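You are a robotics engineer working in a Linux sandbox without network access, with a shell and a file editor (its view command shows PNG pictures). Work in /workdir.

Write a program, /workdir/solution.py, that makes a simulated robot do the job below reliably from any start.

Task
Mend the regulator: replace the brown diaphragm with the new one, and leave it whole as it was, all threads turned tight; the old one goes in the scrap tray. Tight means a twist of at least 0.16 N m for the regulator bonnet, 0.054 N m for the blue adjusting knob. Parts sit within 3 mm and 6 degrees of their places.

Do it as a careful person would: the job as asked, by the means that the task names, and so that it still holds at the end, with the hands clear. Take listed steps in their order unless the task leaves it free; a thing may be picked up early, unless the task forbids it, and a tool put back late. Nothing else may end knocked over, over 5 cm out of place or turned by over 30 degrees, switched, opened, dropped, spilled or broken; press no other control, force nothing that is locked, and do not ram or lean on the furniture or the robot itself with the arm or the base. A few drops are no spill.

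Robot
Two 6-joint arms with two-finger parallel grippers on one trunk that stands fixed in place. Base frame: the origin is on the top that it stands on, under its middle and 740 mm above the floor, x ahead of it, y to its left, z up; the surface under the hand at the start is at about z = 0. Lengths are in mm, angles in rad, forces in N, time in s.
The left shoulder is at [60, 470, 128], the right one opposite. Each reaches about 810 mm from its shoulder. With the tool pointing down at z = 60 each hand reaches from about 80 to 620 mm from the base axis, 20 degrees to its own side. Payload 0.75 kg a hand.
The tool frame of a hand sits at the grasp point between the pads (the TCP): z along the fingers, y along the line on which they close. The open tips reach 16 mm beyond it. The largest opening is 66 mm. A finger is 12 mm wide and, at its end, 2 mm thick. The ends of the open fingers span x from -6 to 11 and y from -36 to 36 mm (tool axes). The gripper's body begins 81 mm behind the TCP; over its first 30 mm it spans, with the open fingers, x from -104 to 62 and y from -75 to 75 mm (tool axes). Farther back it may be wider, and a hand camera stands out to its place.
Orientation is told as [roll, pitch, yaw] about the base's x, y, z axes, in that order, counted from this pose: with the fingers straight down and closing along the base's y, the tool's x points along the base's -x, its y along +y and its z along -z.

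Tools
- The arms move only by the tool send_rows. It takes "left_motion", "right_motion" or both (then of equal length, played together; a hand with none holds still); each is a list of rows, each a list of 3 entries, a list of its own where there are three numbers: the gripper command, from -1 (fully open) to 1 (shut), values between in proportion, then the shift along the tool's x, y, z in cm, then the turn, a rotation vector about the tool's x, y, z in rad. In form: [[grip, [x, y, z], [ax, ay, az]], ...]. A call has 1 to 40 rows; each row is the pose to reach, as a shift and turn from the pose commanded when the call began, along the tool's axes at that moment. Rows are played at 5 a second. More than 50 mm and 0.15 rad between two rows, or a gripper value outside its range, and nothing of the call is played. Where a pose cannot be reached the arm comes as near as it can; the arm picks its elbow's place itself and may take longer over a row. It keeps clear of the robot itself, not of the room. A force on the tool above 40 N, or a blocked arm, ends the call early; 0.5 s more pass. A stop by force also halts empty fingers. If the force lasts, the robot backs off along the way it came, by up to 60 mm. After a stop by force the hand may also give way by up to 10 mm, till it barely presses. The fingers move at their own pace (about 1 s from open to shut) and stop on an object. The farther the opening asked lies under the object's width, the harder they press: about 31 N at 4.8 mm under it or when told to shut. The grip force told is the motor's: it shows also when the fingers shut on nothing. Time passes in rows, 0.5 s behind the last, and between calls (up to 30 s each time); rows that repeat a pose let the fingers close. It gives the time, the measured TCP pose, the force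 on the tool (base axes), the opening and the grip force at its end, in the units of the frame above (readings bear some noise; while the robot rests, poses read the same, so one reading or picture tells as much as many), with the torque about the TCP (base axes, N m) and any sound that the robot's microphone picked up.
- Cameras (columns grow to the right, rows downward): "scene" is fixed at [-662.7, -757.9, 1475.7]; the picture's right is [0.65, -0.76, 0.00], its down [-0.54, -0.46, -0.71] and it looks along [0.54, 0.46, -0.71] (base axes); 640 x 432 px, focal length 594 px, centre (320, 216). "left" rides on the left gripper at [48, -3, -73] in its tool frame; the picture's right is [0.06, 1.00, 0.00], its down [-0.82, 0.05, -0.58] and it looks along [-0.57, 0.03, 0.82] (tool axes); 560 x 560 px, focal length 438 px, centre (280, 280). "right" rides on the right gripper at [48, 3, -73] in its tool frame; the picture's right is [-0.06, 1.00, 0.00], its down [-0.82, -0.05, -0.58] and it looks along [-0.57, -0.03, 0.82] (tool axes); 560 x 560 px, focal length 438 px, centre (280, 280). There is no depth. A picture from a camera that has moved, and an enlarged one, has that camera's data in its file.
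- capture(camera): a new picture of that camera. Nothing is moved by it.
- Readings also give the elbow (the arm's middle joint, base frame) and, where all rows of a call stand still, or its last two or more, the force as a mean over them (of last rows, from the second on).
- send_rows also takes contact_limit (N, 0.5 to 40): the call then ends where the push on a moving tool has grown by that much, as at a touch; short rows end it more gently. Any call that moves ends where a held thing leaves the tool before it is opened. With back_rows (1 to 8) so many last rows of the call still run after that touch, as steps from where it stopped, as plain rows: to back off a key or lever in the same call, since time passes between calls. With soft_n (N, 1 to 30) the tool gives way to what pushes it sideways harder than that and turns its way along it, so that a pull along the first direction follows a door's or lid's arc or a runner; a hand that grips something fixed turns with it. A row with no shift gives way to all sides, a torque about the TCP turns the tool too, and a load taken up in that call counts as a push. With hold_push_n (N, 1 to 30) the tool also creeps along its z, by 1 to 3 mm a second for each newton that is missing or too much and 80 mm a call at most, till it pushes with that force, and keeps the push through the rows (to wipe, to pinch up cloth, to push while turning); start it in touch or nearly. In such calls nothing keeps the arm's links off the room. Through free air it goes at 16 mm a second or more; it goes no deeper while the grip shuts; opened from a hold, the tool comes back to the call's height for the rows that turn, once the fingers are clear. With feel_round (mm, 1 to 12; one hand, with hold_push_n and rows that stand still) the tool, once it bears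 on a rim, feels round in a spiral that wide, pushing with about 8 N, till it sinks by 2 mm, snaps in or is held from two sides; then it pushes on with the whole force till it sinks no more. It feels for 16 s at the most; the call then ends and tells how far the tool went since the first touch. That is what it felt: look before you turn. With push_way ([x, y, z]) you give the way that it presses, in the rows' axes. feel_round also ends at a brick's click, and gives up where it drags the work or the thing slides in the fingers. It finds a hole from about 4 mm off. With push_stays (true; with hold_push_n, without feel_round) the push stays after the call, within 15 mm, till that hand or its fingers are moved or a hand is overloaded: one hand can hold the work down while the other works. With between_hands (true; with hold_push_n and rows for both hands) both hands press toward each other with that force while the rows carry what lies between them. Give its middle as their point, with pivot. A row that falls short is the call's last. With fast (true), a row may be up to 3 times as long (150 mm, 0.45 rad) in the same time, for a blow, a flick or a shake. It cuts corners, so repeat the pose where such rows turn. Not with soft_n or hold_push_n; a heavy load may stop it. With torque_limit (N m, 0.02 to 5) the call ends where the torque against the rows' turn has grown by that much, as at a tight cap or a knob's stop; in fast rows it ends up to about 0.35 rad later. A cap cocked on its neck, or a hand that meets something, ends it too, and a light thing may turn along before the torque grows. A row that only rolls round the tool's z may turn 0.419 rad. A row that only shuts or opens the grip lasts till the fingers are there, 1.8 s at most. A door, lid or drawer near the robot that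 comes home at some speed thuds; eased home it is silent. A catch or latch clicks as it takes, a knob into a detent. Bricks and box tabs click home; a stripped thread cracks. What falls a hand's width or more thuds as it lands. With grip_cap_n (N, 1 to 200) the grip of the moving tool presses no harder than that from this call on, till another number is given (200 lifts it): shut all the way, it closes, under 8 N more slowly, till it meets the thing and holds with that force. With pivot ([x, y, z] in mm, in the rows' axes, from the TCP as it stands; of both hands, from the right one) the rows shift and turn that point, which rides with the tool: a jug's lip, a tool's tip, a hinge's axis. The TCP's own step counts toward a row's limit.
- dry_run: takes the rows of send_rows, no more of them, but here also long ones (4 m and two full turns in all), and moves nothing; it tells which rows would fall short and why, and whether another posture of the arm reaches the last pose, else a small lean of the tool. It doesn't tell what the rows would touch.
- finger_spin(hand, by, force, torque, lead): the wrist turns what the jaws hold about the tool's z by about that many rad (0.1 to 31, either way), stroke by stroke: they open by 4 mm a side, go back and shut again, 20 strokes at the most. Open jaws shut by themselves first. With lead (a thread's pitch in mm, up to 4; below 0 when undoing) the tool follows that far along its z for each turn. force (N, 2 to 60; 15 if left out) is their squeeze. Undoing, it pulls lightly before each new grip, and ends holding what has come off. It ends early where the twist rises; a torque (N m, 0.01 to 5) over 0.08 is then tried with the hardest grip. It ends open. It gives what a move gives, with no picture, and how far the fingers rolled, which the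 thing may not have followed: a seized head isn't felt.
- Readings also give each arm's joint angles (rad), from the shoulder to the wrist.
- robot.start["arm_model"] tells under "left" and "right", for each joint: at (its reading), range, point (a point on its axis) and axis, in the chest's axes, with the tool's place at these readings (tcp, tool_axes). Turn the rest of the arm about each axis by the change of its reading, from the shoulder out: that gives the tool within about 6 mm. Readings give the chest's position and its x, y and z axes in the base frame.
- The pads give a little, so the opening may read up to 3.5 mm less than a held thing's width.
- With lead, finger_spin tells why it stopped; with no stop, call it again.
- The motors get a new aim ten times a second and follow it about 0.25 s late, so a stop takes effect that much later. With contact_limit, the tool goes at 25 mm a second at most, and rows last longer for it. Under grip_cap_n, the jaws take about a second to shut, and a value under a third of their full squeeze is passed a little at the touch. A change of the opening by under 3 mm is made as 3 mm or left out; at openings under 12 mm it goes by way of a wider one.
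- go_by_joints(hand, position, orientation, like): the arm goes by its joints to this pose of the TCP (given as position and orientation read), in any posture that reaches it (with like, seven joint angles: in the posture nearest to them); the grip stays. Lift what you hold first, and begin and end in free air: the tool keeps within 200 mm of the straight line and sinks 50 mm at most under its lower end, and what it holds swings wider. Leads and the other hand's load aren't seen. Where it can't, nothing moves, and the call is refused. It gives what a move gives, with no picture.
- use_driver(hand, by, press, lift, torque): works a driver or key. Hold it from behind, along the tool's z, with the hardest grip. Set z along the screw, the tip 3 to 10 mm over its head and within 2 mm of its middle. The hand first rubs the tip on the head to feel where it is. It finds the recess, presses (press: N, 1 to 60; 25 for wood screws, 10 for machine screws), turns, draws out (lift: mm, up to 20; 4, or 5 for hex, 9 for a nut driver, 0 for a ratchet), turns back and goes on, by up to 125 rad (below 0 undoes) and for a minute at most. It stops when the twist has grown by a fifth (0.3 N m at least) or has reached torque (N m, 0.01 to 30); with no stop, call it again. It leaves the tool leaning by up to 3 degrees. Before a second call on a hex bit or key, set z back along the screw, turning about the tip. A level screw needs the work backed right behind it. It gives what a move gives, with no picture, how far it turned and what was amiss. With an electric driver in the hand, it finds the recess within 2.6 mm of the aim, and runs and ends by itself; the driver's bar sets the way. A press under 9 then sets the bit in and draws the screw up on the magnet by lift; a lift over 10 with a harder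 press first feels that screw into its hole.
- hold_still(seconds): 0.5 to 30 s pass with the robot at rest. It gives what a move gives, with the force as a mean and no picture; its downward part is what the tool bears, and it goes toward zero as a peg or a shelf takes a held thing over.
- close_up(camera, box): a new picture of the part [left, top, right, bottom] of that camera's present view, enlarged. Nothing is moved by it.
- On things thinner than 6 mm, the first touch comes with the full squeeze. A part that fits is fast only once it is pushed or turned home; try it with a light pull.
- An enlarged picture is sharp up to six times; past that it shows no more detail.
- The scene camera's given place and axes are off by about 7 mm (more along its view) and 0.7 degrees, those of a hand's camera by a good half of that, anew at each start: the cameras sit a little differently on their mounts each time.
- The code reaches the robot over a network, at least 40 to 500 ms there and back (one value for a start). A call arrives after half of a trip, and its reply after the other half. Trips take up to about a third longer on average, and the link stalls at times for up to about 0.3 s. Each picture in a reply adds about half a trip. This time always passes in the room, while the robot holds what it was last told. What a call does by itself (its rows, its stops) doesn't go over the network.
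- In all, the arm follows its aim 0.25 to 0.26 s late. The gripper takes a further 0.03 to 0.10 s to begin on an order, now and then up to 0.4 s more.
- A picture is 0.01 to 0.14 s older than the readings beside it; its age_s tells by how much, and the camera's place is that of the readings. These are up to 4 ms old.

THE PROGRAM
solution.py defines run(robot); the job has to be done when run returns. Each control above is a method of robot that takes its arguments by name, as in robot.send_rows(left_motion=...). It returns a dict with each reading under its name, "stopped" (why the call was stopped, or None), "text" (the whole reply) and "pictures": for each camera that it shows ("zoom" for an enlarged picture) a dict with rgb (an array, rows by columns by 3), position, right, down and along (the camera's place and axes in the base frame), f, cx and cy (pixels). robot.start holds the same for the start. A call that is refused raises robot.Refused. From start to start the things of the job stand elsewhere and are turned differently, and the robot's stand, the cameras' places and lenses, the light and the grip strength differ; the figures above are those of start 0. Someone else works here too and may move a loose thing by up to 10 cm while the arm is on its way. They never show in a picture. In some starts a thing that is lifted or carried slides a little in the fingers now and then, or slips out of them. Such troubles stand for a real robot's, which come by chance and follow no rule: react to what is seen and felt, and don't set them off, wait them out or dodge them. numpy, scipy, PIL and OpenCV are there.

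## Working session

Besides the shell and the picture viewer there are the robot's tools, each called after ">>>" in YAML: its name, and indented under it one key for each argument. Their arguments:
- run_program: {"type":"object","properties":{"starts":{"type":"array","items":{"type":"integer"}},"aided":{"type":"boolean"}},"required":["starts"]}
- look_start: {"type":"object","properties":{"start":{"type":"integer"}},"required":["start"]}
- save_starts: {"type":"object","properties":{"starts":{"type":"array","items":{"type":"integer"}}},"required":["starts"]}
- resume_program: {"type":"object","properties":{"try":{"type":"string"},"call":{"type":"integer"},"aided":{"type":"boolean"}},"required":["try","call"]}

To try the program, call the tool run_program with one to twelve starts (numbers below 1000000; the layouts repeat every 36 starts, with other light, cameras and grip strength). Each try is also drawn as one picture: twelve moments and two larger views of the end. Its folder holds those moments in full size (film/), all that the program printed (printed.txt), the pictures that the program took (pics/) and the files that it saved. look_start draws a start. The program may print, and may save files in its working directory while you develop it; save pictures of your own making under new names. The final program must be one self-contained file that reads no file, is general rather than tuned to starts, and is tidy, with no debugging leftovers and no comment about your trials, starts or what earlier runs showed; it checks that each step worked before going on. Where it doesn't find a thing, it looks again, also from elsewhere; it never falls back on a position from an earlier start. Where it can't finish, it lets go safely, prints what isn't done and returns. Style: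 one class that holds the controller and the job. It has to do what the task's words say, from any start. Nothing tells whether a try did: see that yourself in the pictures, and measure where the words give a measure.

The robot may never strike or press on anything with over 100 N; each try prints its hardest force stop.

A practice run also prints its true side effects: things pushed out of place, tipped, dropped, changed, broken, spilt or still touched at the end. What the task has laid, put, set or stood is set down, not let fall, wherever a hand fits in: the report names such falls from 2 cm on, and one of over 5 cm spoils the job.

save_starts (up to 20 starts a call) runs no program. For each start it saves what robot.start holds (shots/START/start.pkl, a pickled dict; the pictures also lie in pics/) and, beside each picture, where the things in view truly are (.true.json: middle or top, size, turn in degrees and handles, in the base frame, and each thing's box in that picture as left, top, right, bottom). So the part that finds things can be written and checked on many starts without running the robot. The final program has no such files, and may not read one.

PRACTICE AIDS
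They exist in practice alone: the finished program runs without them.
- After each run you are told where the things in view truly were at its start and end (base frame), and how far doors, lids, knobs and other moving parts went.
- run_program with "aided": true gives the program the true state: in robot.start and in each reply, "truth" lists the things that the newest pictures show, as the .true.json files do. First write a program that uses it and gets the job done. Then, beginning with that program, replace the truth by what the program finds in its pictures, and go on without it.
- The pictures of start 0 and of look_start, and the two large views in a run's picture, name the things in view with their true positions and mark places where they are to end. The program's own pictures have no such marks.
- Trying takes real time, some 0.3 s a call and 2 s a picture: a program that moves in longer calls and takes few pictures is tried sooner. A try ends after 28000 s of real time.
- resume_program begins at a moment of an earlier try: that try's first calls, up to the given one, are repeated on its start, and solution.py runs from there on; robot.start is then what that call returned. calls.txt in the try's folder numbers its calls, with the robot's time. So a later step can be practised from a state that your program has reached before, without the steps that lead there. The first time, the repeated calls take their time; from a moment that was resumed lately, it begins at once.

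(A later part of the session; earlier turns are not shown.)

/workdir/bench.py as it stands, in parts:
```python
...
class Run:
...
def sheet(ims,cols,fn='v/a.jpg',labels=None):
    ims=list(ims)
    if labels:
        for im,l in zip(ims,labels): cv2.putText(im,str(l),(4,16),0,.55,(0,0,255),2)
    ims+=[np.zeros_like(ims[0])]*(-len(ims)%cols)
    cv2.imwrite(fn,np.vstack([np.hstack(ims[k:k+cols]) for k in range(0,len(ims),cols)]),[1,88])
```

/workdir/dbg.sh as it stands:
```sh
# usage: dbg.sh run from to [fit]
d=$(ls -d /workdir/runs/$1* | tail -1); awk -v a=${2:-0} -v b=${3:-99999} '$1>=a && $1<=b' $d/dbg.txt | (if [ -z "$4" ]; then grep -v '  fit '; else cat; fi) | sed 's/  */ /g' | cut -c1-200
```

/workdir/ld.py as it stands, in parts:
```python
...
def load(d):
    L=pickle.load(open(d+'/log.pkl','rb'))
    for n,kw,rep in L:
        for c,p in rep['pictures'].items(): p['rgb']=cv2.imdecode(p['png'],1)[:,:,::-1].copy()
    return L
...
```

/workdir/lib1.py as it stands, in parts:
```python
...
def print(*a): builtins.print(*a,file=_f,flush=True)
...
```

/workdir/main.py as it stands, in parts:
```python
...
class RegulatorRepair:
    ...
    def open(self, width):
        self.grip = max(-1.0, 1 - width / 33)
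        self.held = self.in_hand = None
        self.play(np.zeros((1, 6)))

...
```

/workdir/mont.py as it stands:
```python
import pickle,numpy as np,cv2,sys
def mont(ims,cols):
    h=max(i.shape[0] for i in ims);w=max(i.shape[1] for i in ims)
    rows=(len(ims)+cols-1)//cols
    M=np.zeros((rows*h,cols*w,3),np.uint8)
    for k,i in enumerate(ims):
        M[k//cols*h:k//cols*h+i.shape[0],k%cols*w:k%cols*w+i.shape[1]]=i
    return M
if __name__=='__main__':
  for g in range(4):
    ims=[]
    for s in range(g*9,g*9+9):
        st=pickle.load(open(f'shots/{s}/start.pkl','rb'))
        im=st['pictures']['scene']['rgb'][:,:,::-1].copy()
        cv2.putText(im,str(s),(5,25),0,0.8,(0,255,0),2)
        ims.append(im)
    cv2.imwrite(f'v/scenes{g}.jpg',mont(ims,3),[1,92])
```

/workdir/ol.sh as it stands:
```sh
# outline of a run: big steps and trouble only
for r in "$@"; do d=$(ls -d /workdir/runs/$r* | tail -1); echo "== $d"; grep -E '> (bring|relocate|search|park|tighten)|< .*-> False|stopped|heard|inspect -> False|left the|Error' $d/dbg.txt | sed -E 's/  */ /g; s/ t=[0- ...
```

```bash
cd /workdir && sh ol.sh 040_start72 040_start80 040_start77; sh dbg.sh 040_start80 140 200 | cut -c1-170 | grep -v "site\|admits"
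```

```text
== /workdir/runs/040_start72
 61 > search scrap tray (view,view,view,view,view,view,view,view,view,; 64 > search new  (view,view,view,view,view,view,view,view,view,view); 88 > bring bonnet g; 116 > park bonnet; 132 > bring spring g; 148 > park spring; 150 !! stopped in row 5 (left hand): the held thing left the tool; th; 150 < park -> False ; 151 inspect -> False ; 156 < pick -> False ; 167 > park spring; 183 > bring brown  g; 213 > bring new  g; 240 > bring spring g; 257 !! stopped in row 8 (left hand): the held thing left the tool; th; 257 < install -> False ; 258 inspect -> False ; 264 > relocate spring; 267 > search spring; 279 < pick -> False ; 285 > relocate spring; 288 < pick -> False ; 296 > relocate spring; 300 < pick -> False ; 308 > relocate spring; 312 < pick -> False ; 317 > relocate spring; 320 < pick -> False ; 326 > relocate spring; 330 < pick -> False ;
== /workdir/runs/040_start80
 58 > search scrap tray (view,view,view,view,view,view,view,view,view,; 61 > search new  (view,view,view,view,view,view,view,view,view,view); 90 > bring bonnet g; 121 > park bonnet; 140 > bring spring g; 154 > park spring; 165 inspect -> False ; 165 < park -> False ; 170 > relocate spring; 173 > search spring; 193 < pick -> False ; 199 > relocate spring; 202 < pick -> False ; 208 > relocate spring; 211 < pick -> False ; 218 > relocate spring; 222 < pick -> False ; 229 > relocate spring; 233 < pick -> False ; 239 > relocate spring; 242 < pick -> False ; 248 > relocate spring; 251 < pick -> False ;
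== /workdir/runs/040_start77
 61 > search scrap tray (view,view,view,view,view,view,view,view,view,; 64 > search new  (view,view,view,view,view,view,view,view,view,view); 91 > bring bonnet g; 118 > park bonnet; 135 > bring spring g; 147 > park spring; 161 > bring brown  g; 192 > bring new  g; 246 > park new ; 262 < install -> False ; 292 > bring spring g; 329 > bring bonnet g; 389 > tighten bonnet; 429 > tighten knob;
 140 detect view bonnet <[152.5 243.2 0.4] t1.3 y-69> 40 -> <[153. 243.1 1.8] t0.1 y-69> 
 140 < release -> <[153. 243.1 1.8] t0.1 y-69> 
 140 < set_down -> <[153. 243.1 1.8] t0.1 y-69> 
 140 < park -> True 
 140 < bring -> None 
 140 > bring spring g t=316.8
 140 > pick spring t=316.8
 142 !! None every row is in reach
 142 choose -> <[303. 275.9 85.1] t0.0 y47> 
 144 move -> True n=2 at <[301.1 275.9 143.2] t0.4 y46> err [ 1.9 -0. -2.1] F[-6.7, 5.8, -3.0]
 145 TRUE green spring [300.0, 270.0, 77.0] tilt 0 [61.0, 93.0]
 145 TRUE spring button [300.0, 270.0, 97.0] tilt 0 [87.0, 107.0]
 145 TRUE brown diaphragm [300.0, 270.0, 66.0] tilt 0 [57.0, 75.0]
 145 seated spring <[303.2 276. 61.1] t0.2 y1> -> True 
 145 detect view spring <[303. 275.9 61.1] t0.0 y1> 40 -> <[303.2 276. 61.3] t0.0 y0> 
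 146 settle -> True n=1 at <[303.7 274.6 142.9] t0.2 y46> err [-0.4 1.4 -1.6] F[-8.1, 5.2, -3.6]
 147 move -> True n=1 at <[304.2 275. 87.6] t0.3 y47> err [-1. 1. -0.3] F[1.2, -1.3, 4.6]
 149 settle -> True n=2 at <[303.2 275.7 85.2] t0.5 y47> err [0.1 0.3 0.1] F[-4.8, 3.2, -0.8]
 150 seated spring <[303.4 276. 61.4] t0.0 y1> -> True 
 150 detect view spring <[303.2 276. 61.3] t0.0 y0> 40 -> <[303.4 276. 61.3] t0.0 y0> 
 151 TRUE green spring [299.0, 271.0, 77.0] tilt 0 [61.0, 93.0]
 151 TRUE spring button [299.0, 271.0, 97.0] tilt 0 [87.0, 107.0]
 151 shut 18 -> None gap 24.6 force 15.9
 153 TRUE green spring [298.0, 270.0, 94.0] tilt 0 [78.0, 111.0]
 153 TRUE spring button [298.0, 270.0, 114.0] tilt 0 [104.0, 125.0]
 153 move -> True n=1 at <[302.2 275.6 102.5] t1.0 y47> err [0.1 0.9 0.8] F[-0.2, -0.3, -8.1]
 153 < pick -> True 
 154 TRUE green spring [298.0, 270.0, 95.0] tilt 0 [79.0, 111.0]
 154 TRUE spring button [298.0, 270.0, 115.0] tilt 0 [105.0, 125.0]
 154 inspect -> True in_hand [ 0.24 0.13 23.83] axis [0.2 0.4] place <[301.1 276.1 79.5] t0.6 y47>
 154 > park spring t=337.6
 155 !! None every row is in reach
 155 choose -> <[270.3 429.7 23.8] t0.5 y6> 
 156 TRUE green spring [299.0, 271.0, 77.0] tilt 3 [61.0, 94.0]
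 156 TRUE spring button [299.0, 271.0, 103.0] tilt 31 [84.0, 121.0]
 156 move -> True n=1 at <[303.1 275.4 116.5] t0.9 y47> err [-0.8 0.2 0.6] F[0.5, -2.1, -8.9]
 157 TRUE green spring [300.0, 270.0, 77.0] tilt 0 [61.0, 93.0]
 157 TRUE spring button [268.0, 417.0, 104.0] tilt 32 [85.0, 122.0]
 158 TRUE spring button [267.0, 425.0, 104.0] tilt 32 [85.0, 122.0]
 158 move -> True n=2 at <[268.1 428.7 117.2] t0.1 y6> err [ 2.2 1.1 -0.1] F[8.6, -2.8, 0.1]
 159 TRUE spring button [270.0, 426.0, 40.0] tilt 32 [21.0, 58.0]
 159 move -> True n=1 at <[271.7 429.8 53. ] t0.0 y7> err [-1.4 -0.1 0.8] F[0.5, 0.4, 4.8]
 160 TRUE spring button [270.0, 425.0, 39.0] tilt 32 [21.0, 58.0]
 161 TRUE spring button [271.0, 425.0, 12.0] tilt 32 [-6.0, 31.0]
 161 > release spring t=356.9
 162 TRUE spring button [270.0, 425.0, 12.0] tilt 32 [-6.0, 31.0]
 163 TRUE spring button [270.0, 418.0, 10.0] tilt 0 [0.0, 20.0]
 164 move -> True n=1 at <[271.9 427.4 85.1] t0.4 y6> err [-0.3 0.8 -1.2] F[0.1, 0.2, -8.3]
 165 detect view spring <[271.9 429. 2. ] t0.5 y6> 40 -> None 
 165 < release -> None 
 165 inspect -> False 
 165 < park -> False 
 165 > pick spring t=362.5
 167 !! None every row is in reach
 167 choose -> <[271.8 429. 26. ] t0.0 y23> 
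 168 move -> True n=1 at <[270.9 427.6 82.5] t0.3 y23> err [ 0.9 1.4 -0.4] F[-0.1, -0.7, 4.1]
 169 detect view spring <[271.9 429. 2. ] t0.5 y6> 40 -> None 
 170 move -> True n=1 at <[270.4 427.1 82.4] t0.2 y23> err [0.5 0.5 0.1] F[-0.6, 1.3, -3.4]
 170 > relocate spring t=367.6
 171 move -> True n=1 at <[270.8 428.7 260.2] t0.2 y23> err [-0.4 -1.6 -0.2] F[-6.5, 2.5, -7.9]
 172 move -> True n=1 at <[165.6 452.6 298.9] t0.7 y-11> err [ 2.6 -0.6 -0.6] F[0.6, 0.0, -6.6]
 173 detect view spring <[271.9 429. 2. ] t0.5 y6> 130 -> None 
 173 > search spring t=374.0
 175 move -> True n=2 at <[230. 379.4 301.3] t0.6 y46> err [ 0. 0.6 -1.3] F[-4.5, 3.8, -6.2]
 176 detect view spring <[310.7 455.9 0. ] t0.0 y0> 220 -> None 
 178 move -> True n=2 at <[210. 401.2 299.8] t0.3 y-90> err [-0. -1.2 0.2] F[4.3, -3.3, 5.9]
 179 detect view spring <[205.9 296.6 0. ] t0.0 y0> 220 -> <[256.6 97.7 0.7] t0.8 y0> 
 181 move -> True n=2 at <[165.3 151.6 296.9] t0.7 y-28> err [-1.2 -1.9 2.1] F[-2.7, 10.7, -7.0]
 182 detect view spring <[256.6 97.7 0.7] t0.8 y0> 40 -> None 
 183 move -> True n=1 at <[188.6 268. 298.9] t0.3 y-0> err [1.4 2. 1.1] F[4.1, -7.5, 7.5]
 184 detect view spring <[295. 267. 0.] t0.0 y0> 220 -> None 
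 186 move -> True n=2 at <[201.8 599.3 299.7] t1.0 y46> err [-1.8 0.7 0.3] F[-3.8, -4.0, -6.7]
 187 detect view spring <[281.5 668.9 0. ] t0.0 y0> 220 -> None 
 189 move -> True n=2 at <[160.9 278. 299.5] t0.7 y-90> err [-0.9 2. 0.5] F[-3.5, 5.3, -7.8]
 190 detect view spring <[162.1 172. 0. ] t0.0 y0> 220 -> <[183.4 97. 0.5] t1.0 y0> 
 192 move -> True n=2 at <[120.2 200.6 294.1] t7.7 y-37> err [-0.4 -0.3 -1. ] F[-0.8, 5.7, -2.5]
 193 detect view spring <[183.4 97. 0.5] t1.0 y0> 40 -> <[182.8 97.2 0.4] t2.4 y0> 
 193 < search -> None 
 193 < relocate -> None 
 193 < pick -> False 
 193 > pick spring t=434.2
 195 !! None every row is in reach
 195 choose -> <[183.4 96.9 24.4] t0.0 y-55> 
 196 move -> True n=1 at <[186.1 97.4 129.5] t0.3 y-54> err [-2.7 -0.4 1.7] F[-3.5, 10.7, -3.2]
 197 move -> True n=1 at <[186.1 97.7 81.1] t0.5 y-54> err [-2.7 -0.7 -0.7] F[0.7, -2.2, 6.5]
 198 detect view spring <[182.8 97.2 0.4] t2.4 y0> 40 -> None 
 199 move -> True n=1 at <[185.3 98.8 81.1] t0.8 y-54> err [ 0.8 -1.1 0. ] F[-4.3, 9.8, -2.1]
 199 > relocate spring t=442.3
 200 move -> True n=1 at <[185.1 98.2 256.2] t0.6 y-54> err [0.2 0.6 3.8] F[-1.9, 5.7, -7.5]
```

```bash
cd /workdir && sh dbg.sh 040_start72 144 168 | cut -c1-250 | grep -v "site\|admits"; echo ...; sh dbg.sh 040_start72 250 290 | cut -c1-250 | grep -v "site\|admits"
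```

```text
 144 seated spring <[203.4 323.2 61.3] t0.1 y0> -> True 
 144 detect view spring <[203.3 323. 61.3] t0.0 y0> 40 -> <[203.4 323.2 61.3] t0.0 y0> 
 145 TRUE green spring [199.0, 321.0, 77.0] tilt 0 [61.0, 93.0]
 145 TRUE spring button [199.0, 321.0, 97.0] tilt 0 [87.0, 107.0]
 145 shut 18 -> None gap 24.5 force 16.4
 147 TRUE green spring [199.0, 322.0, 95.0] tilt 0 [79.0, 112.0]
 147 TRUE spring button [199.0, 322.0, 115.0] tilt 0 [105.0, 126.0]
 147 move -> True n=1 at <[203. 324.9 104.3] t0.7 y46> err [ 0. -1. -0.5] F[1.6, -0.8, -7.8]
 147 < pick -> True 
 148 TRUE green spring [199.0, 322.0, 96.0] tilt 0 [80.0, 112.0]
 148 TRUE spring button [199.0, 321.0, 116.0] tilt 0 [106.0, 126.0]
 148 inspect -> True in_hand [ 0.08 -0.26 24.43] axis [-0.2 0.3] place <[202.5 324.7 80.2] t0.4 y46>
 148 > park spring t=349.5
 149 !! None every row is in reach
 149 TRUE green spring [199.0, 321.0, 96.0] tilt 0 [80.0, 112.0]
 149 choose -> <[249.9 650. 24.4] t0.4 y95> 
 150 !! stopped in row 5 (left hand): the held thing left the tool; the commanded pose is now the measured one stopped in row 5 (left hand): the held thing left the tool; the commanded pose is now the
 150 TRUE green spring [201.0, 320.0, 77.0] tilt 0 [61.0, 93.0]
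 150 TRUE spring button [202.0, 318.0, 102.0] tilt 41 [83.0, 122.0]
 150 move -> False n=1 at <[203.5 325. 143.4] t0.8 y46> err [-0.5 -0.1 0. ] F[-0.9, 0.9, 1.5]
 150 < park -> False 
 151 inspect -> False 
 151 > pick spring t=354.5
 153 !! None every row is in reach
 153 choose -> <[203.6 325. 143. ] t0.0 y46> 
 154 move -> True n=1 at <[203.3 324.2 191.8] t0.9 y46> err [ 0.1 0.7 -0.6] F[-0.6, -1.3, -4.9]
 155 move -> True n=1 at <[202.8 324.7 198.4] t0.4 y46> err [0.8 0.2 0.5] F[0.2, -1.9, -5.6]
 156 seated spring <[203.7 322.5 61.6] t0.9 y0> -> True 
 156 detect view spring <[203.7 325.1 119. ] t0.6 y46> 40 -> <[203.7 322.5 61.4] t0.0 y0> 
 156 < pick -> False 
 156 > pick spring t=358.5
 158 !! None every row is in reach
 158 choose -> <[203.7 322.5 85.4] t0.0 y0> 
 159 move -> True n=1 at <[204. 322.7 140.9] t0.1 y0> err [-0.3 -0.2 0.5] F[0.6, 0.5, 2.4]
 160 detect view spring <[203.7 322.5 61.4] t0.0 y0> 40 -> <[204.4 322.9 60.3] t1.3 y-0> 
 160 settle -> True n=0 at <[204. 322.7 140.9] t0.1 y0> err [ 0.3 -0. -0.6] F[0.6, 0.5, 2.4]
 161 move -> True n=1 at <[203.8 322.2 86.5] t0.3 y0> err [ 0.5 0.4 -0.2] F[0.7, -0.8, 5.9]
 162 settle -> True n=1 at <[204.6 322.1 84.8] t0.3 y0> err [-0.3 0.5 -0.5] F[-2.3, 2.3, 3.2]
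 163 seated spring <[203.9 322.9 60.6] t2.0 y0> -> True 
 163 detect view spring <[204.4 322.9 60.3] t1.3 y-0> 40 -> <[203.9 322.9 61.5] t0.0 y0> 
 164 TRUE green spring [201.0, 319.0, 77.0] tilt 0 [61.0, 93.0]
 164 shut 18 -> None gap 25.0 force 16.5
 166 TRUE green spring [200.0, 320.0, 94.0] tilt 0 [78.0, 110.0]
 166 TRUE spring button [202.0, 318.0, 119.0] tilt 41 [100.0, 139.0]
 166 move -> True n=1 at <[204.7 322.7 101.3] t0.4 y1> err [ 0.4 -0.3 1. ] F[1.0, 0.4, -7.9]
 166 < pick -> True 
 167 inspect -> True in_hand [ 2.45 -0.15 20.81] axis [-4. 1.] place <[202.3 322.6 80.6] t4.6 y1>
 167 > park spring t=372.7
 168 !! None every row is in reach
 168 TRUE green spring [200.0, 319.0, 94.0] tilt 0 [78.0, 110.0]
 168 TRUE spring button [202.0, 318.0, 120.0] tilt 41 [100.0, 139.0]
 168 choose -> <[390.9 560.4 20.9] t4.1 y32> 
...
 250 detect view spring <[388.6 557.2 -1.3] t3.8 y-0> 40 -> <[388.7 557.5 -3.1] t6.4 y-0> 
 251 settle -> True n=1 at <[390.5 558.1 20.5] t0.5 y32> err [-0.4 0.2 0.3] F[-1.3, 1.2, 3.4]
 252 detect view spring <[388.7 557.5 -3.1] t6.4 y-0> 40 -> <[388.7 557.4 -2.8] t6.2 y-0> 
 253 TRUE spring button [390.0, 552.0, 41.0] tilt 40 [22.0, 61.0]
 253 shut 18 -> None gap 25.0 force 16.1
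 255 TRUE green spring [387.0, 551.0, 24.0] tilt 1 [8.0, 40.0]
 255 TRUE spring button [389.0, 551.0, 50.0] tilt 39 [30.0, 69.0]
 255 move -> True n=1 at <[389.5 556.4 28.5] t0.3 y32> err [1.1 1.2 4.3] F[1.3, 1.3, -7.6]
 255 < pick -> True 
 256 inspect -> True in_hand [ 1.29 0.02 22.9 ] axis [-3.8 -0.9] place <[388. 555.9 5.9] t4.2 y32>
 256 > install spring t=501.5
 257 !! stopped in row 8 (left hand): the held thing left the tool; the commanded pose is now the measured one stopped in row 8 (left hand): the held thing left the tool; the commanded pose is now the
 257 TRUE green spring [470.0, 487.0, 13.0] tilt 90 [-5.0, 31.0]
 257 TRUE spring button [431.0, 552.0, 12.0] tilt 43 [-8.0, 32.0]
 257 move -> False n=1 at <[390.1 556.2 104.7] t0.5 y32> err [-0.6 0.2 13.5] F[4.3, 1.1, 2.1]
 257 < install -> False 
 258 TRUE green spring [465.0, 490.0, 13.0] tilt 90 [-4.0, 30.0]
 258 TRUE spring button [434.0, 552.0, 12.0] tilt 43 [-8.0, 32.0]
 258 inspect -> False 
 258 > pick spring t=506.6
 259 TRUE spring button [435.0, 552.0, 12.0] tilt 43 [-8.0, 32.0]
 260 !! None every row is in reach
 260 TRUE spring button [436.0, 552.0, 12.0] tilt 43 [-8.0, 32.0]
 260 choose -> <[389.9 555.7 105.8] t0.0 y15> 
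 261 TRUE spring button [439.0, 552.0, 12.0] tilt 43 [-8.0, 32.0]
 261 move -> True n=1 at <[390.2 556.9 154.8] t0.3 y33> err [-0.1 -0.9 -0.9] F[1.1, 0.8, -6.0]
 262 TRUE spring button [442.0, 551.0, 12.0] tilt 43 [-8.0, 32.0]
 262 move -> True n=1 at <[390.2 555.8 162.8] t0.2 y15> err [-0.4 -0. -1. ] F[0.3, -0.4, -5.6]
 263 detect view spring <[388.9 555.4 81.8] t4.3 y33> 40 -> None 
 264 TRUE spring button [445.0, 551.0, 12.0] tilt 43 [-8.0, 32.0]
 264 move -> True n=1 at <[390.2 556.2 163.2] t0.2 y14> err [-0. -0.4 -0.4] F[5.5, 1.9, 0.3]
 264 > relocate spring t=513.5
 265 TRUE spring button [448.0, 551.0, 12.0] tilt 43 [-8.0, 32.0]
 265 move -> True n=1 at <[389.7 556.8 260.9] t0.3 y14> err [ 0.6 -0.6 -0.9] F[-5.9, -1.6, -5.8]
 266 TRUE spring button [452.0, 550.0, 12.0] tilt 43 [-8.0, 32.0]
 266 move -> True n=1 at <[294.8 535.1 290.8] t0.7 y15> err [ 1.6 -0.3 -0.8] F[7.6, 1.4, 4.2]
 267 TRUE spring button [453.0, 550.0, 12.0] tilt 43 [-8.0, 32.0]
 267 detect view spring <[388.9 555.4 81.8] t4.3 y33> 130 -> None 
 267 > search spring t=518.3
 268 TRUE spring button [462.0, 549.0, 12.0] tilt 43 [-8.0, 32.0]
 269 TRUE spring button [467.0, 549.0, 12.0] tilt 43 [-8.0, 32.0]
 269 move -> True n=2 at <[228.3 379. 299.4] t0.5 y46> err [1.7 1. 0.6] F[-3.6, 2.1, -6.1]
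 270 detect view spring <[299.2 449.9 0. ] t0.0 y0> 220 -> None 
 271 TRUE spring button [477.0, 548.0, 12.0] tilt 43 [-8.0, 32.0]
 272 TRUE spring button [484.0, 547.0, 12.0] tilt 43 [-8.0, 32.0]
 272 move -> True n=2 at <[200.1 598.9 301.9] t0.9 y46> err [-0.1 1.1 -1.9] F[-3.2, -4.0, -5.6]
 273 detect view spring <[276. 668.4 0. ] t0.0 y0> 220 -> None 
 274 TRUE spring button [494.0, 546.0, 12.0] tilt 43 [-8.0, 32.0]
 275 TRUE spring button [500.0, 546.0, 12.0] tilt 43 [-8.0, 32.0]
 275 move -> True n=2 at <[211.3 400.1 299.8] t0.8 y-89> err [-1.3 -0.1 0.2] F[-2.7, 1.0, -3.8]
 276 detect view spring <[211.7 303.9 0. ] t0.0 y0> 220 -> <[209. 85.1 0.6] t1.7 y0> 
 278 move -> True n=2 at <[141.8 159.1 284.3] t3.2 y-34> err [-0.5 0.8 4.2] F[-2.1, 7.0, -5.3]
 279 detect view spring <[209. 85.1 0.6] t1.7 y0> 40 -> <[212. 87.4 0.9] t4.2 y-0> 
 279 < search -> None 
 279 < relocate -> None 
 279 < pick -> False 
 279 > pick spring t=559.7
 281 !! None every row is in reach
 281 choose -> <[211.3 86.7 24.8] t0.0 y-103> 
 283 move -> True n=2 at <[215.9 87.2 79.3] t1.0 y-103> err [-4.6 -0.5 1.5] F[-3.8, 9.8, 1.8]
 284 detect view spring <[212. 87.4 0.9] t4.2 y-0> 40 -> None 
 285 move -> True n=1 at <[218. 88.3 77.8] t1.3 y-103> err [-2.1 -1.1 1.5] F[-3.6, 7.5, -0.8]
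 285 > relocate spring t=569.8
 286 move -> True n=1 at <[217.4 87.3 256. ] t0.9 y-103> err [0.6 1. 4. ] F[-2.9, 7.7, -7.6]
 287 move -> True n=1 at <[179.4 175.2 287.2] t0.6 y-68> err [0.9 1.4 2.8] F[3.9, -9.7, 5.3]
 288 detect view spring <[212. 87.4 0.9] t4.2 y-0> 130 -> <[210.7 87.1 1.1] t2.6 y-0> 
 288 < relocate -> None 
 288 < pick -> False 
 288 > pick spring t=576.3
 290 !! None every row is in reach
 290 choose -> <[212. 93.3 27.8] t44.1 y-103> 
```

View /workdir/runs/040_start72/film.png

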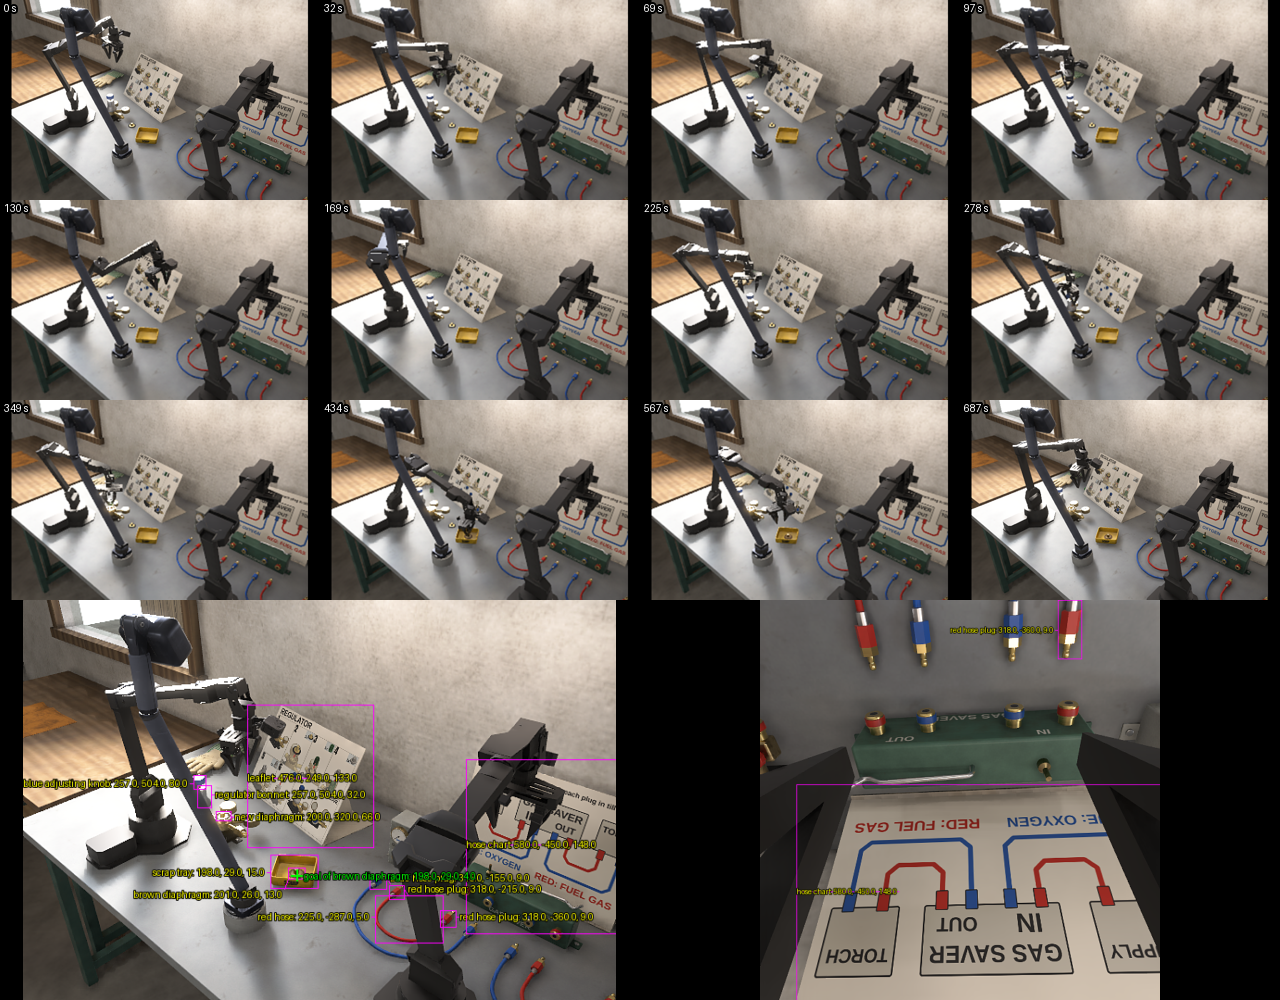

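```bash
cd /workdir && cat ld.py pics.py; python3 - <<'E'
from ld import load
for r,idx in (('runs/040_start72',[147,150,151,152,255,257,258]),('runs/040_start80',[153,156,157,159,161])):
    L=load(r)
    for i in idx:
        n,kw,rep=L[i]
        print(r[-2:],i,n,len(kw.get('left_motion',[])),rep.get('t'),rep.get('left_position'),rep.get('left_finger_gap'),rep.get('left_gripper_force'),[l for l in rep['text'].split('\n') if not l.startswith(('t:','left','right','chest'))])
E
```

```text
import pickle,numpy as np,cv2,glob
def load(d):
    L=pickle.load(open(d+'/log.pkl','rb'))
    for n,kw,rep in L:
        for c,p in rep['pictures'].items(): p['rgb']=cv2.imdecode(p['png'],1)[:,:,::-1].copy()
    return L
STD=('t:','left_','right_','chest','left joints','right joints')
def extra(rep): return ' | '.join(l for l in rep['text'].split('\n') if not l.startswith(STD))
import sys,glob
from ld import *
from mont import mont
d=sys.argv[1] if sys.argv[1]!='last' else sorted(glob.glob('runs/*'))[-1]
L=load(d)
ims=[(i,list(r['pictures'].values())[0]['rgb'][:,:,::-1].copy()) for i,(n,k,r) in enumerate(L) if n in('capture','close_up')]
sc=float(sys.argv[2]);cols=int(sys.argv[3])
if len(sys.argv)>4: ims=eval('ims'+sys.argv[4]) if sys.argv[4][0]=='[' else [m for m in ims if m[0] in eval(sys.argv[4]+',')]
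o=[]
for i,m in ims:
    m=cv2.resize(m,None,fx=sc,fy=sc,interpolation=cv2.INTER_AREA if sc<1 else cv2.INTER_CUBIC);cv2.putText(m,str(i),(4,18),0,.6,(0,255,0),2);o.append(m)
cv2.imwrite('v/a.jpg',mont(o,cols),[1,90]);print(len(o))
72 147 send_rows 5 349.5 [197.0, 323.2, 104.3] 24.5 16.6 []
72 150 send_rows 5 352.9 [197.3, 323.1, 143.4] 0.0 17.2 ['stopped in row 5 (left hand): the held thing left the tool; the commanded pose is now the measured one']
72 151 send_rows 1 354.5 [197.2, 323.1, 143.3] 46.2 0.1 []
72 152 send_rows 1 355.4 [197.2, 323.1, 143.2] 46.2 0.1 []
72 255 send_rows 4 501.5 [388.0, 551.1, 29.0] 25.0 15.9 []
72 257 send_rows 9 505.0 [388.7, 550.1, 105.2] 0.0 17.6 ['stopped in row 8 (left hand): the held thing left the tool; the commanded pose is now the measured one']
72 258 send_rows 1 506.6 [388.8, 550.0, 105.1] 45.5 0.2 []
80 153 send_rows 5 337.6 [296.9, 270.0, 103.5] 24.6 16.0 []
80 156 send_rows 3 339.8 [297.6, 269.7, 117.6] 25.8 0.0 []
80 157 send_rows 24 345.4 [266.8, 412.7, 118.2] 23.1 16.3 []
80 159 send_rows 7 349.1 [270.0, 423.0, 54.0] 23.1 16.4 []
80 161 send_rows 30 356.9 [270.5, 422.8, 26.7] 23.1 16.5 []
```

```bash
cd /workdir && python3 - <<'E'
from bench import *
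a=Run('040_start72');b=Run('040_start80')
ims=[];lab=[]
for r,idx in ((a,[148,156,160,163,167,250,252,256]),(b,[154,160,165,173])):
    for i in idx:
        ims.append(cv2.resize(r.L[i][2]['pictures']['left']['rgb'][:,:,::-1],(400,400),interpolation=cv2.INTER_AREA).copy());lab.append('%s %d'%(r.name[-2:],i))
sheet(ims,4,labels=lab)
E
```

```text
(no output)
```

View /workdir/v/a.jpg

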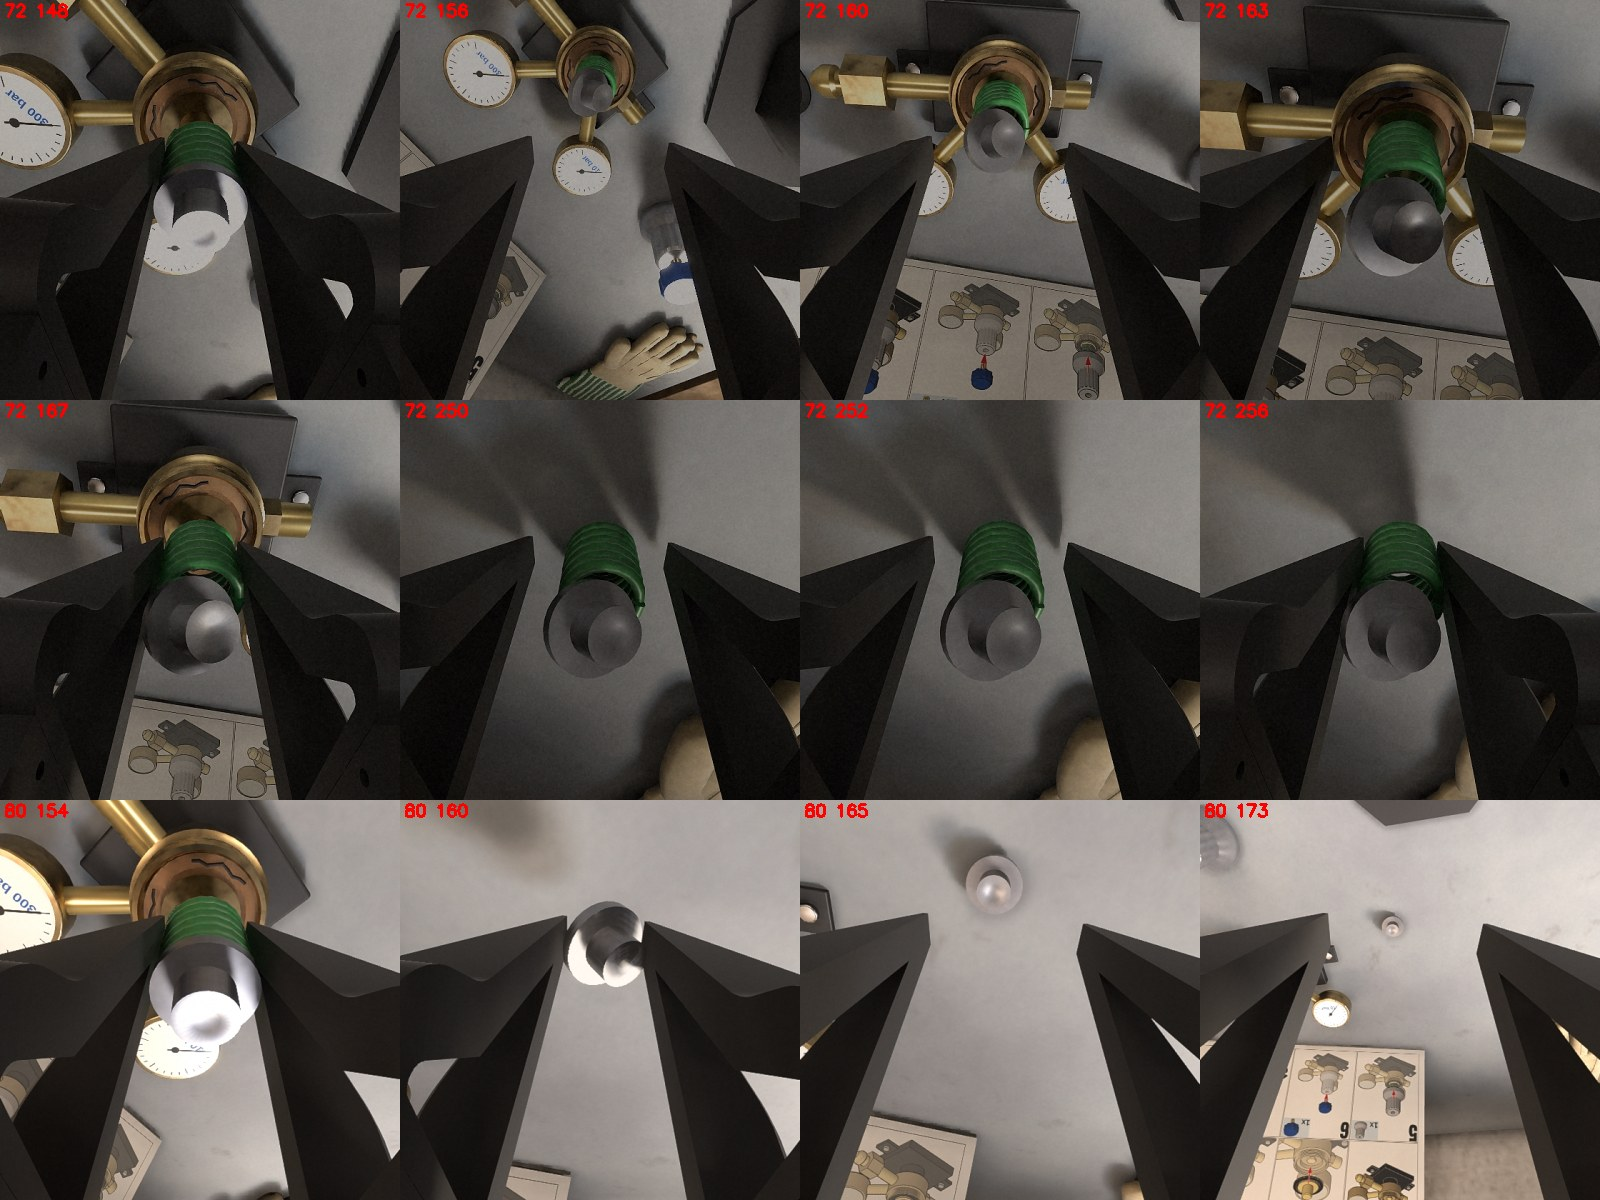

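```bash
cd /workdir && for d in runs/03[0-9]_* runs/040_*; do [ -f $d/dbg.txt ] || continue; n=$(grep -c "left the tool" $d/dbg.txt); m=$(grep -c "inspect -> False" $d/dbg.txt); r=$(grep -c "> relocate" $d/dbg.txt); echo -n "$(basename $d | sed 's/_start/:/')[$n,$m,$r] "; done; echo; sh dbg.sh 040_start77 205 262 | grep -E "TRUE|inspect|park|install|!!" | cut -c1-120 | awk 'NR%2==0' | head -40
```

```text
030:2[0,0,1] 030:4[0,0,1] 030:9[0,0,8] 033:17[0,0,0] 033:4[0,0,0] 033:6[0,0,0] 033:9[1,1,1] 034:10[0,0,0] 034:11[0,0,0] 034:12[0,0,1] 034:17[0,0,0] 034:2[0,0,8] 034:9[0,0,0] 035:11[0,0,1] 035:12[0,0,0] 035:17[0,0,0] 035:18[0,0,0] 035:2[0,0,0] 035:33[0,0,0] 036:13[0,0,0] 036:14[0,0,0] 036:15[0,0,0] 036:16[0,0,0] 036:18[0,0,0] 036:7[0,0,1] 037:15[0,0,0] 037:18[0,0,0] 037:19[0,0,0] 037:20[0,0,0] 037:21[0,0,0] 037:22[0,0,0] 038:59[0,0,0] 038:60[0,0,0] 038:61[0,0,0] 038:62[0,0,0] 038:63[1,1,0] 038:64[0,0,0] 039:64[0,0,0] 039:65[0,0,0] 039:66[0,0,0] 039:67[0,0,1] 039:68[0,0,0] 039:70[0,0,0] 039:71[0,0,0] 040:72[2,2,6] 040:73[0,0,0] 040:75[0,0,0] 040:76[0,0,0] 040:77[0,0,0] 040:78[0,0,1] 040:80[0,1,7] 040:81[0,0,0] 040:82[0,0,0] 
 206 TRUE new diaphragm [135.0, 164.0, 20.0] tilt 0 [10.0, 29.0]
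 206 > install new diaphragm t=428.1
 208 TRUE new diaphragm [197.0, 219.0, 86.0] tilt 2 [77.0, 96.0]
 210 TRUE new diaphragm [249.0, 269.0, 89.0] tilt 0 [80.0, 98.0]
 211 TRUE new diaphragm [249.0, 268.0, 78.0] tilt 1 [69.0, 87.0]
 213 TRUE new diaphragm [249.0, 269.0, 73.0] tilt 1 [64.0, 82.0]
 214 TRUE new diaphragm [249.0, 270.0, 71.0] tilt 1 [61.0, 81.0]
 216 TRUE new diaphragm [249.0, 270.0, 69.0] tilt 2 [59.0, 78.0]
 218 inspect -> True in_hand [-1.19 -0.19 19.09] axis [ 0.7 -0.1] place <[247.9 270. 61.6] t4.2 y-0>
 220 inspect -> True in_hand [-1.36 -0.15 21.13] axis [-1.7 -0. ] place <[248.9 269.6 61.9] t1.9 y-0>
 222 TRUE new diaphragm [250.0, 270.0, 72.0] tilt 2 [62.0, 83.0]
 224 TRUE new diaphragm [250.0, 269.0, 75.0] tilt 1 [66.0, 85.0]
 226 inspect -> True in_hand [-1.49 -0.09 22.84] axis [-4.2 -0.1] place <[248.8 269.7 64.7] t0.7 y-0>
 228 TRUE new diaphragm [250.0, 270.0, 68.0] tilt 1 [59.0, 78.0]
 230 TRUE new diaphragm [250.0, 269.0, 72.0] tilt 2 [62.0, 81.0]
 232 TRUE new diaphragm [251.0, 269.0, 72.0] tilt 2 [62.0, 82.0]
 234 TRUE new diaphragm [250.0, 269.0, 71.0] tilt 2 [62.0, 81.0]
 236 TRUE new diaphragm [250.0, 270.0, 73.0] tilt 0 [64.0, 82.0]
 238 TRUE new diaphragm [250.0, 270.0, 73.0] tilt 0 [64.0, 82.0]
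 240 TRUE new diaphragm [250.0, 270.0, 70.0] tilt 1 [60.0, 79.0]
 242 inspect -> True in_hand [-1.2 -0.13 19.91] axis [-0.5 -0.2] place <[247.9 270.2 62.3] t2.7 y-0>
 244 TRUE new diaphragm [251.0, 269.0, 71.0] tilt 3 [60.0, 81.0]
 245 TRUE new diaphragm [250.0, 269.0, 82.0] tilt 3 [72.0, 93.0]
 246 > park new diaphragm t=477.5
 247 TRUE new diaphragm [250.0, 269.0, 83.0] tilt 3 [72.0, 93.0]
 249 TRUE new diaphragm [321.0, 542.0, 124.0] tilt 1 [114.0, 133.0]
 251 TRUE new diaphragm [323.0, 555.0, 35.0] tilt 1 [26.0, 44.0]
 252 inspect -> True in_hand [-1.52 -0.01 22.98] axis [-3.8 -0.2] place <[320.3 556. 24.3] t0.9 y36>
 254 inspect -> True in_hand [-1.49 0.01 22.94] axis [-3.9 -0.2] place <[320.7 557.1 4.1] t0.2 y37>
 256 TRUE new diaphragm [321.0, 554.0, 9.0] tilt 1 [0.0, 19.0]
 259 TRUE new diaphragm [322.0, 554.0, 9.0] tilt 1 [0.0, 18.0]
 262 < park -> True 
```

```bash
cd /workdir && grep -H "> relocate" runs/0*/dbg.txt | sed -E 's/  */ /g; s/runs.//; s/.dbg.txt//' | awk '{k=$1" "$5" "$6; if(!(k in s)){s[k]=1; print}}' | grep -v "040_start72\|040_start80"; python3 - <<'E'
from ld import load
L=load('runs/040_start80')
for i in (165,154):
    for t in L[i][2]['truth']:
        if 'button' in t['name'] or 'spring' in t['name']: print(t)
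E
python3 - <<'E'
import glob,re
# jumps of resting things in the truth trace
for f in sorted(glob.glob('/workdir/runs/0[234]*/dbg.txt')):
    last={}
    for l in open(f):
        m=re.match(r'\s*(\d+)\s+TRUE (.*?) \[(.*?)\] tilt (\S+)',l)
        if m:
            p=[float(x) for x in m[3].split(',')]
            q=last.get(m[2])
            if q and abs(q[2]-p[2])<1.5 and 20<((q[0]-p[0])**2+(q[1]-p[1])**2)**.5<110 and p[2]<35: print(f.split('/')[-2],m[1],m[2],q,p)
            last[m[2]]=p
E
```

```text
030_start2: 187 > relocate new diaphragm t=416.6
030_start4: 205 > relocate brown diaphragm t=368.6
030_start9: 566 > relocate bonnet t=786.2
030_start9: 587 > relocate bonnet t=813.1
030_start9: 599 > relocate bonnet t=835.3
030_start9: 613 > relocate bonnet t=860.3
030_start9: 626 > relocate bonnet t=880.7
030_start9: 639 > relocate bonnet t=904.1
030_start9: 651 > relocate bonnet t=926.6
030_start9: 665 > relocate bonnet t=947.6
033_start9: 187 > relocate new diaphragm t=391.3
034_start12: 142 > relocate bonnet t=329.4
034_start2: 228 > relocate new diaphragm t=502.9
035_start11: 248 > relocate new diaphragm t=539.4
036_start7: 198 > relocate new diaphragm t=384.4
039_start67: 201 > relocate new diaphragm t=405.6
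040_start78: 210 > relocate new diaphragm t=468.1
{'name': 'spring button', 'centre': [270.0, 418.0, 10.0], 'size': [26.0, 26.0, 20.0], 'yaw': -131.0, 'tilt': 0, 'foot_top_z': [0.0, 20.0]}
{'name': 'green spring', 'centre': [298.0, 270.0, 95.0], 'size': [26.0, 26.0, 32.0], 'yaw': -89.0, 'tilt': 0, 'foot_top_z': [79.0, 111.0]}
{'name': 'spring button', 'centre': [298.0, 270.0, 115.0], 'size': [26.0, 26.0, 20.0], 'yaw': -89.0, 'tilt': 0, 'foot_top_z': [105.0, 125.0]}
030_start2 183 new diaphragm [36.0, 145.0, 9.0] [-32.0, 210.0, 9.0]
033_start9 183 new diaphragm [152.0, -41.0, 9.0] [224.0, -28.0, 9.0]
034_start2 224 new diaphragm [185.0, 144.0, 9.0] [131.0, 203.0, 9.0]
035_start11 246 new diaphragm [295.0, 567.0, 9.0] [236.0, 553.0, 9.0]
035_start11 247 new diaphragm [236.0, 553.0, 9.0] [211.0, 548.0, 9.0]
036_start7 195 new diaphragm [183.0, 131.0, 9.0] [170.0, 187.0, 9.0]
039_start67 198 new diaphragm [246.0, 133.0, 9.0] [293.0, 62.0, 9.0]
040_start78 207 new diaphragm [266.0, 45.0, 9.0] [213.0, 71.0, 9.0]
```

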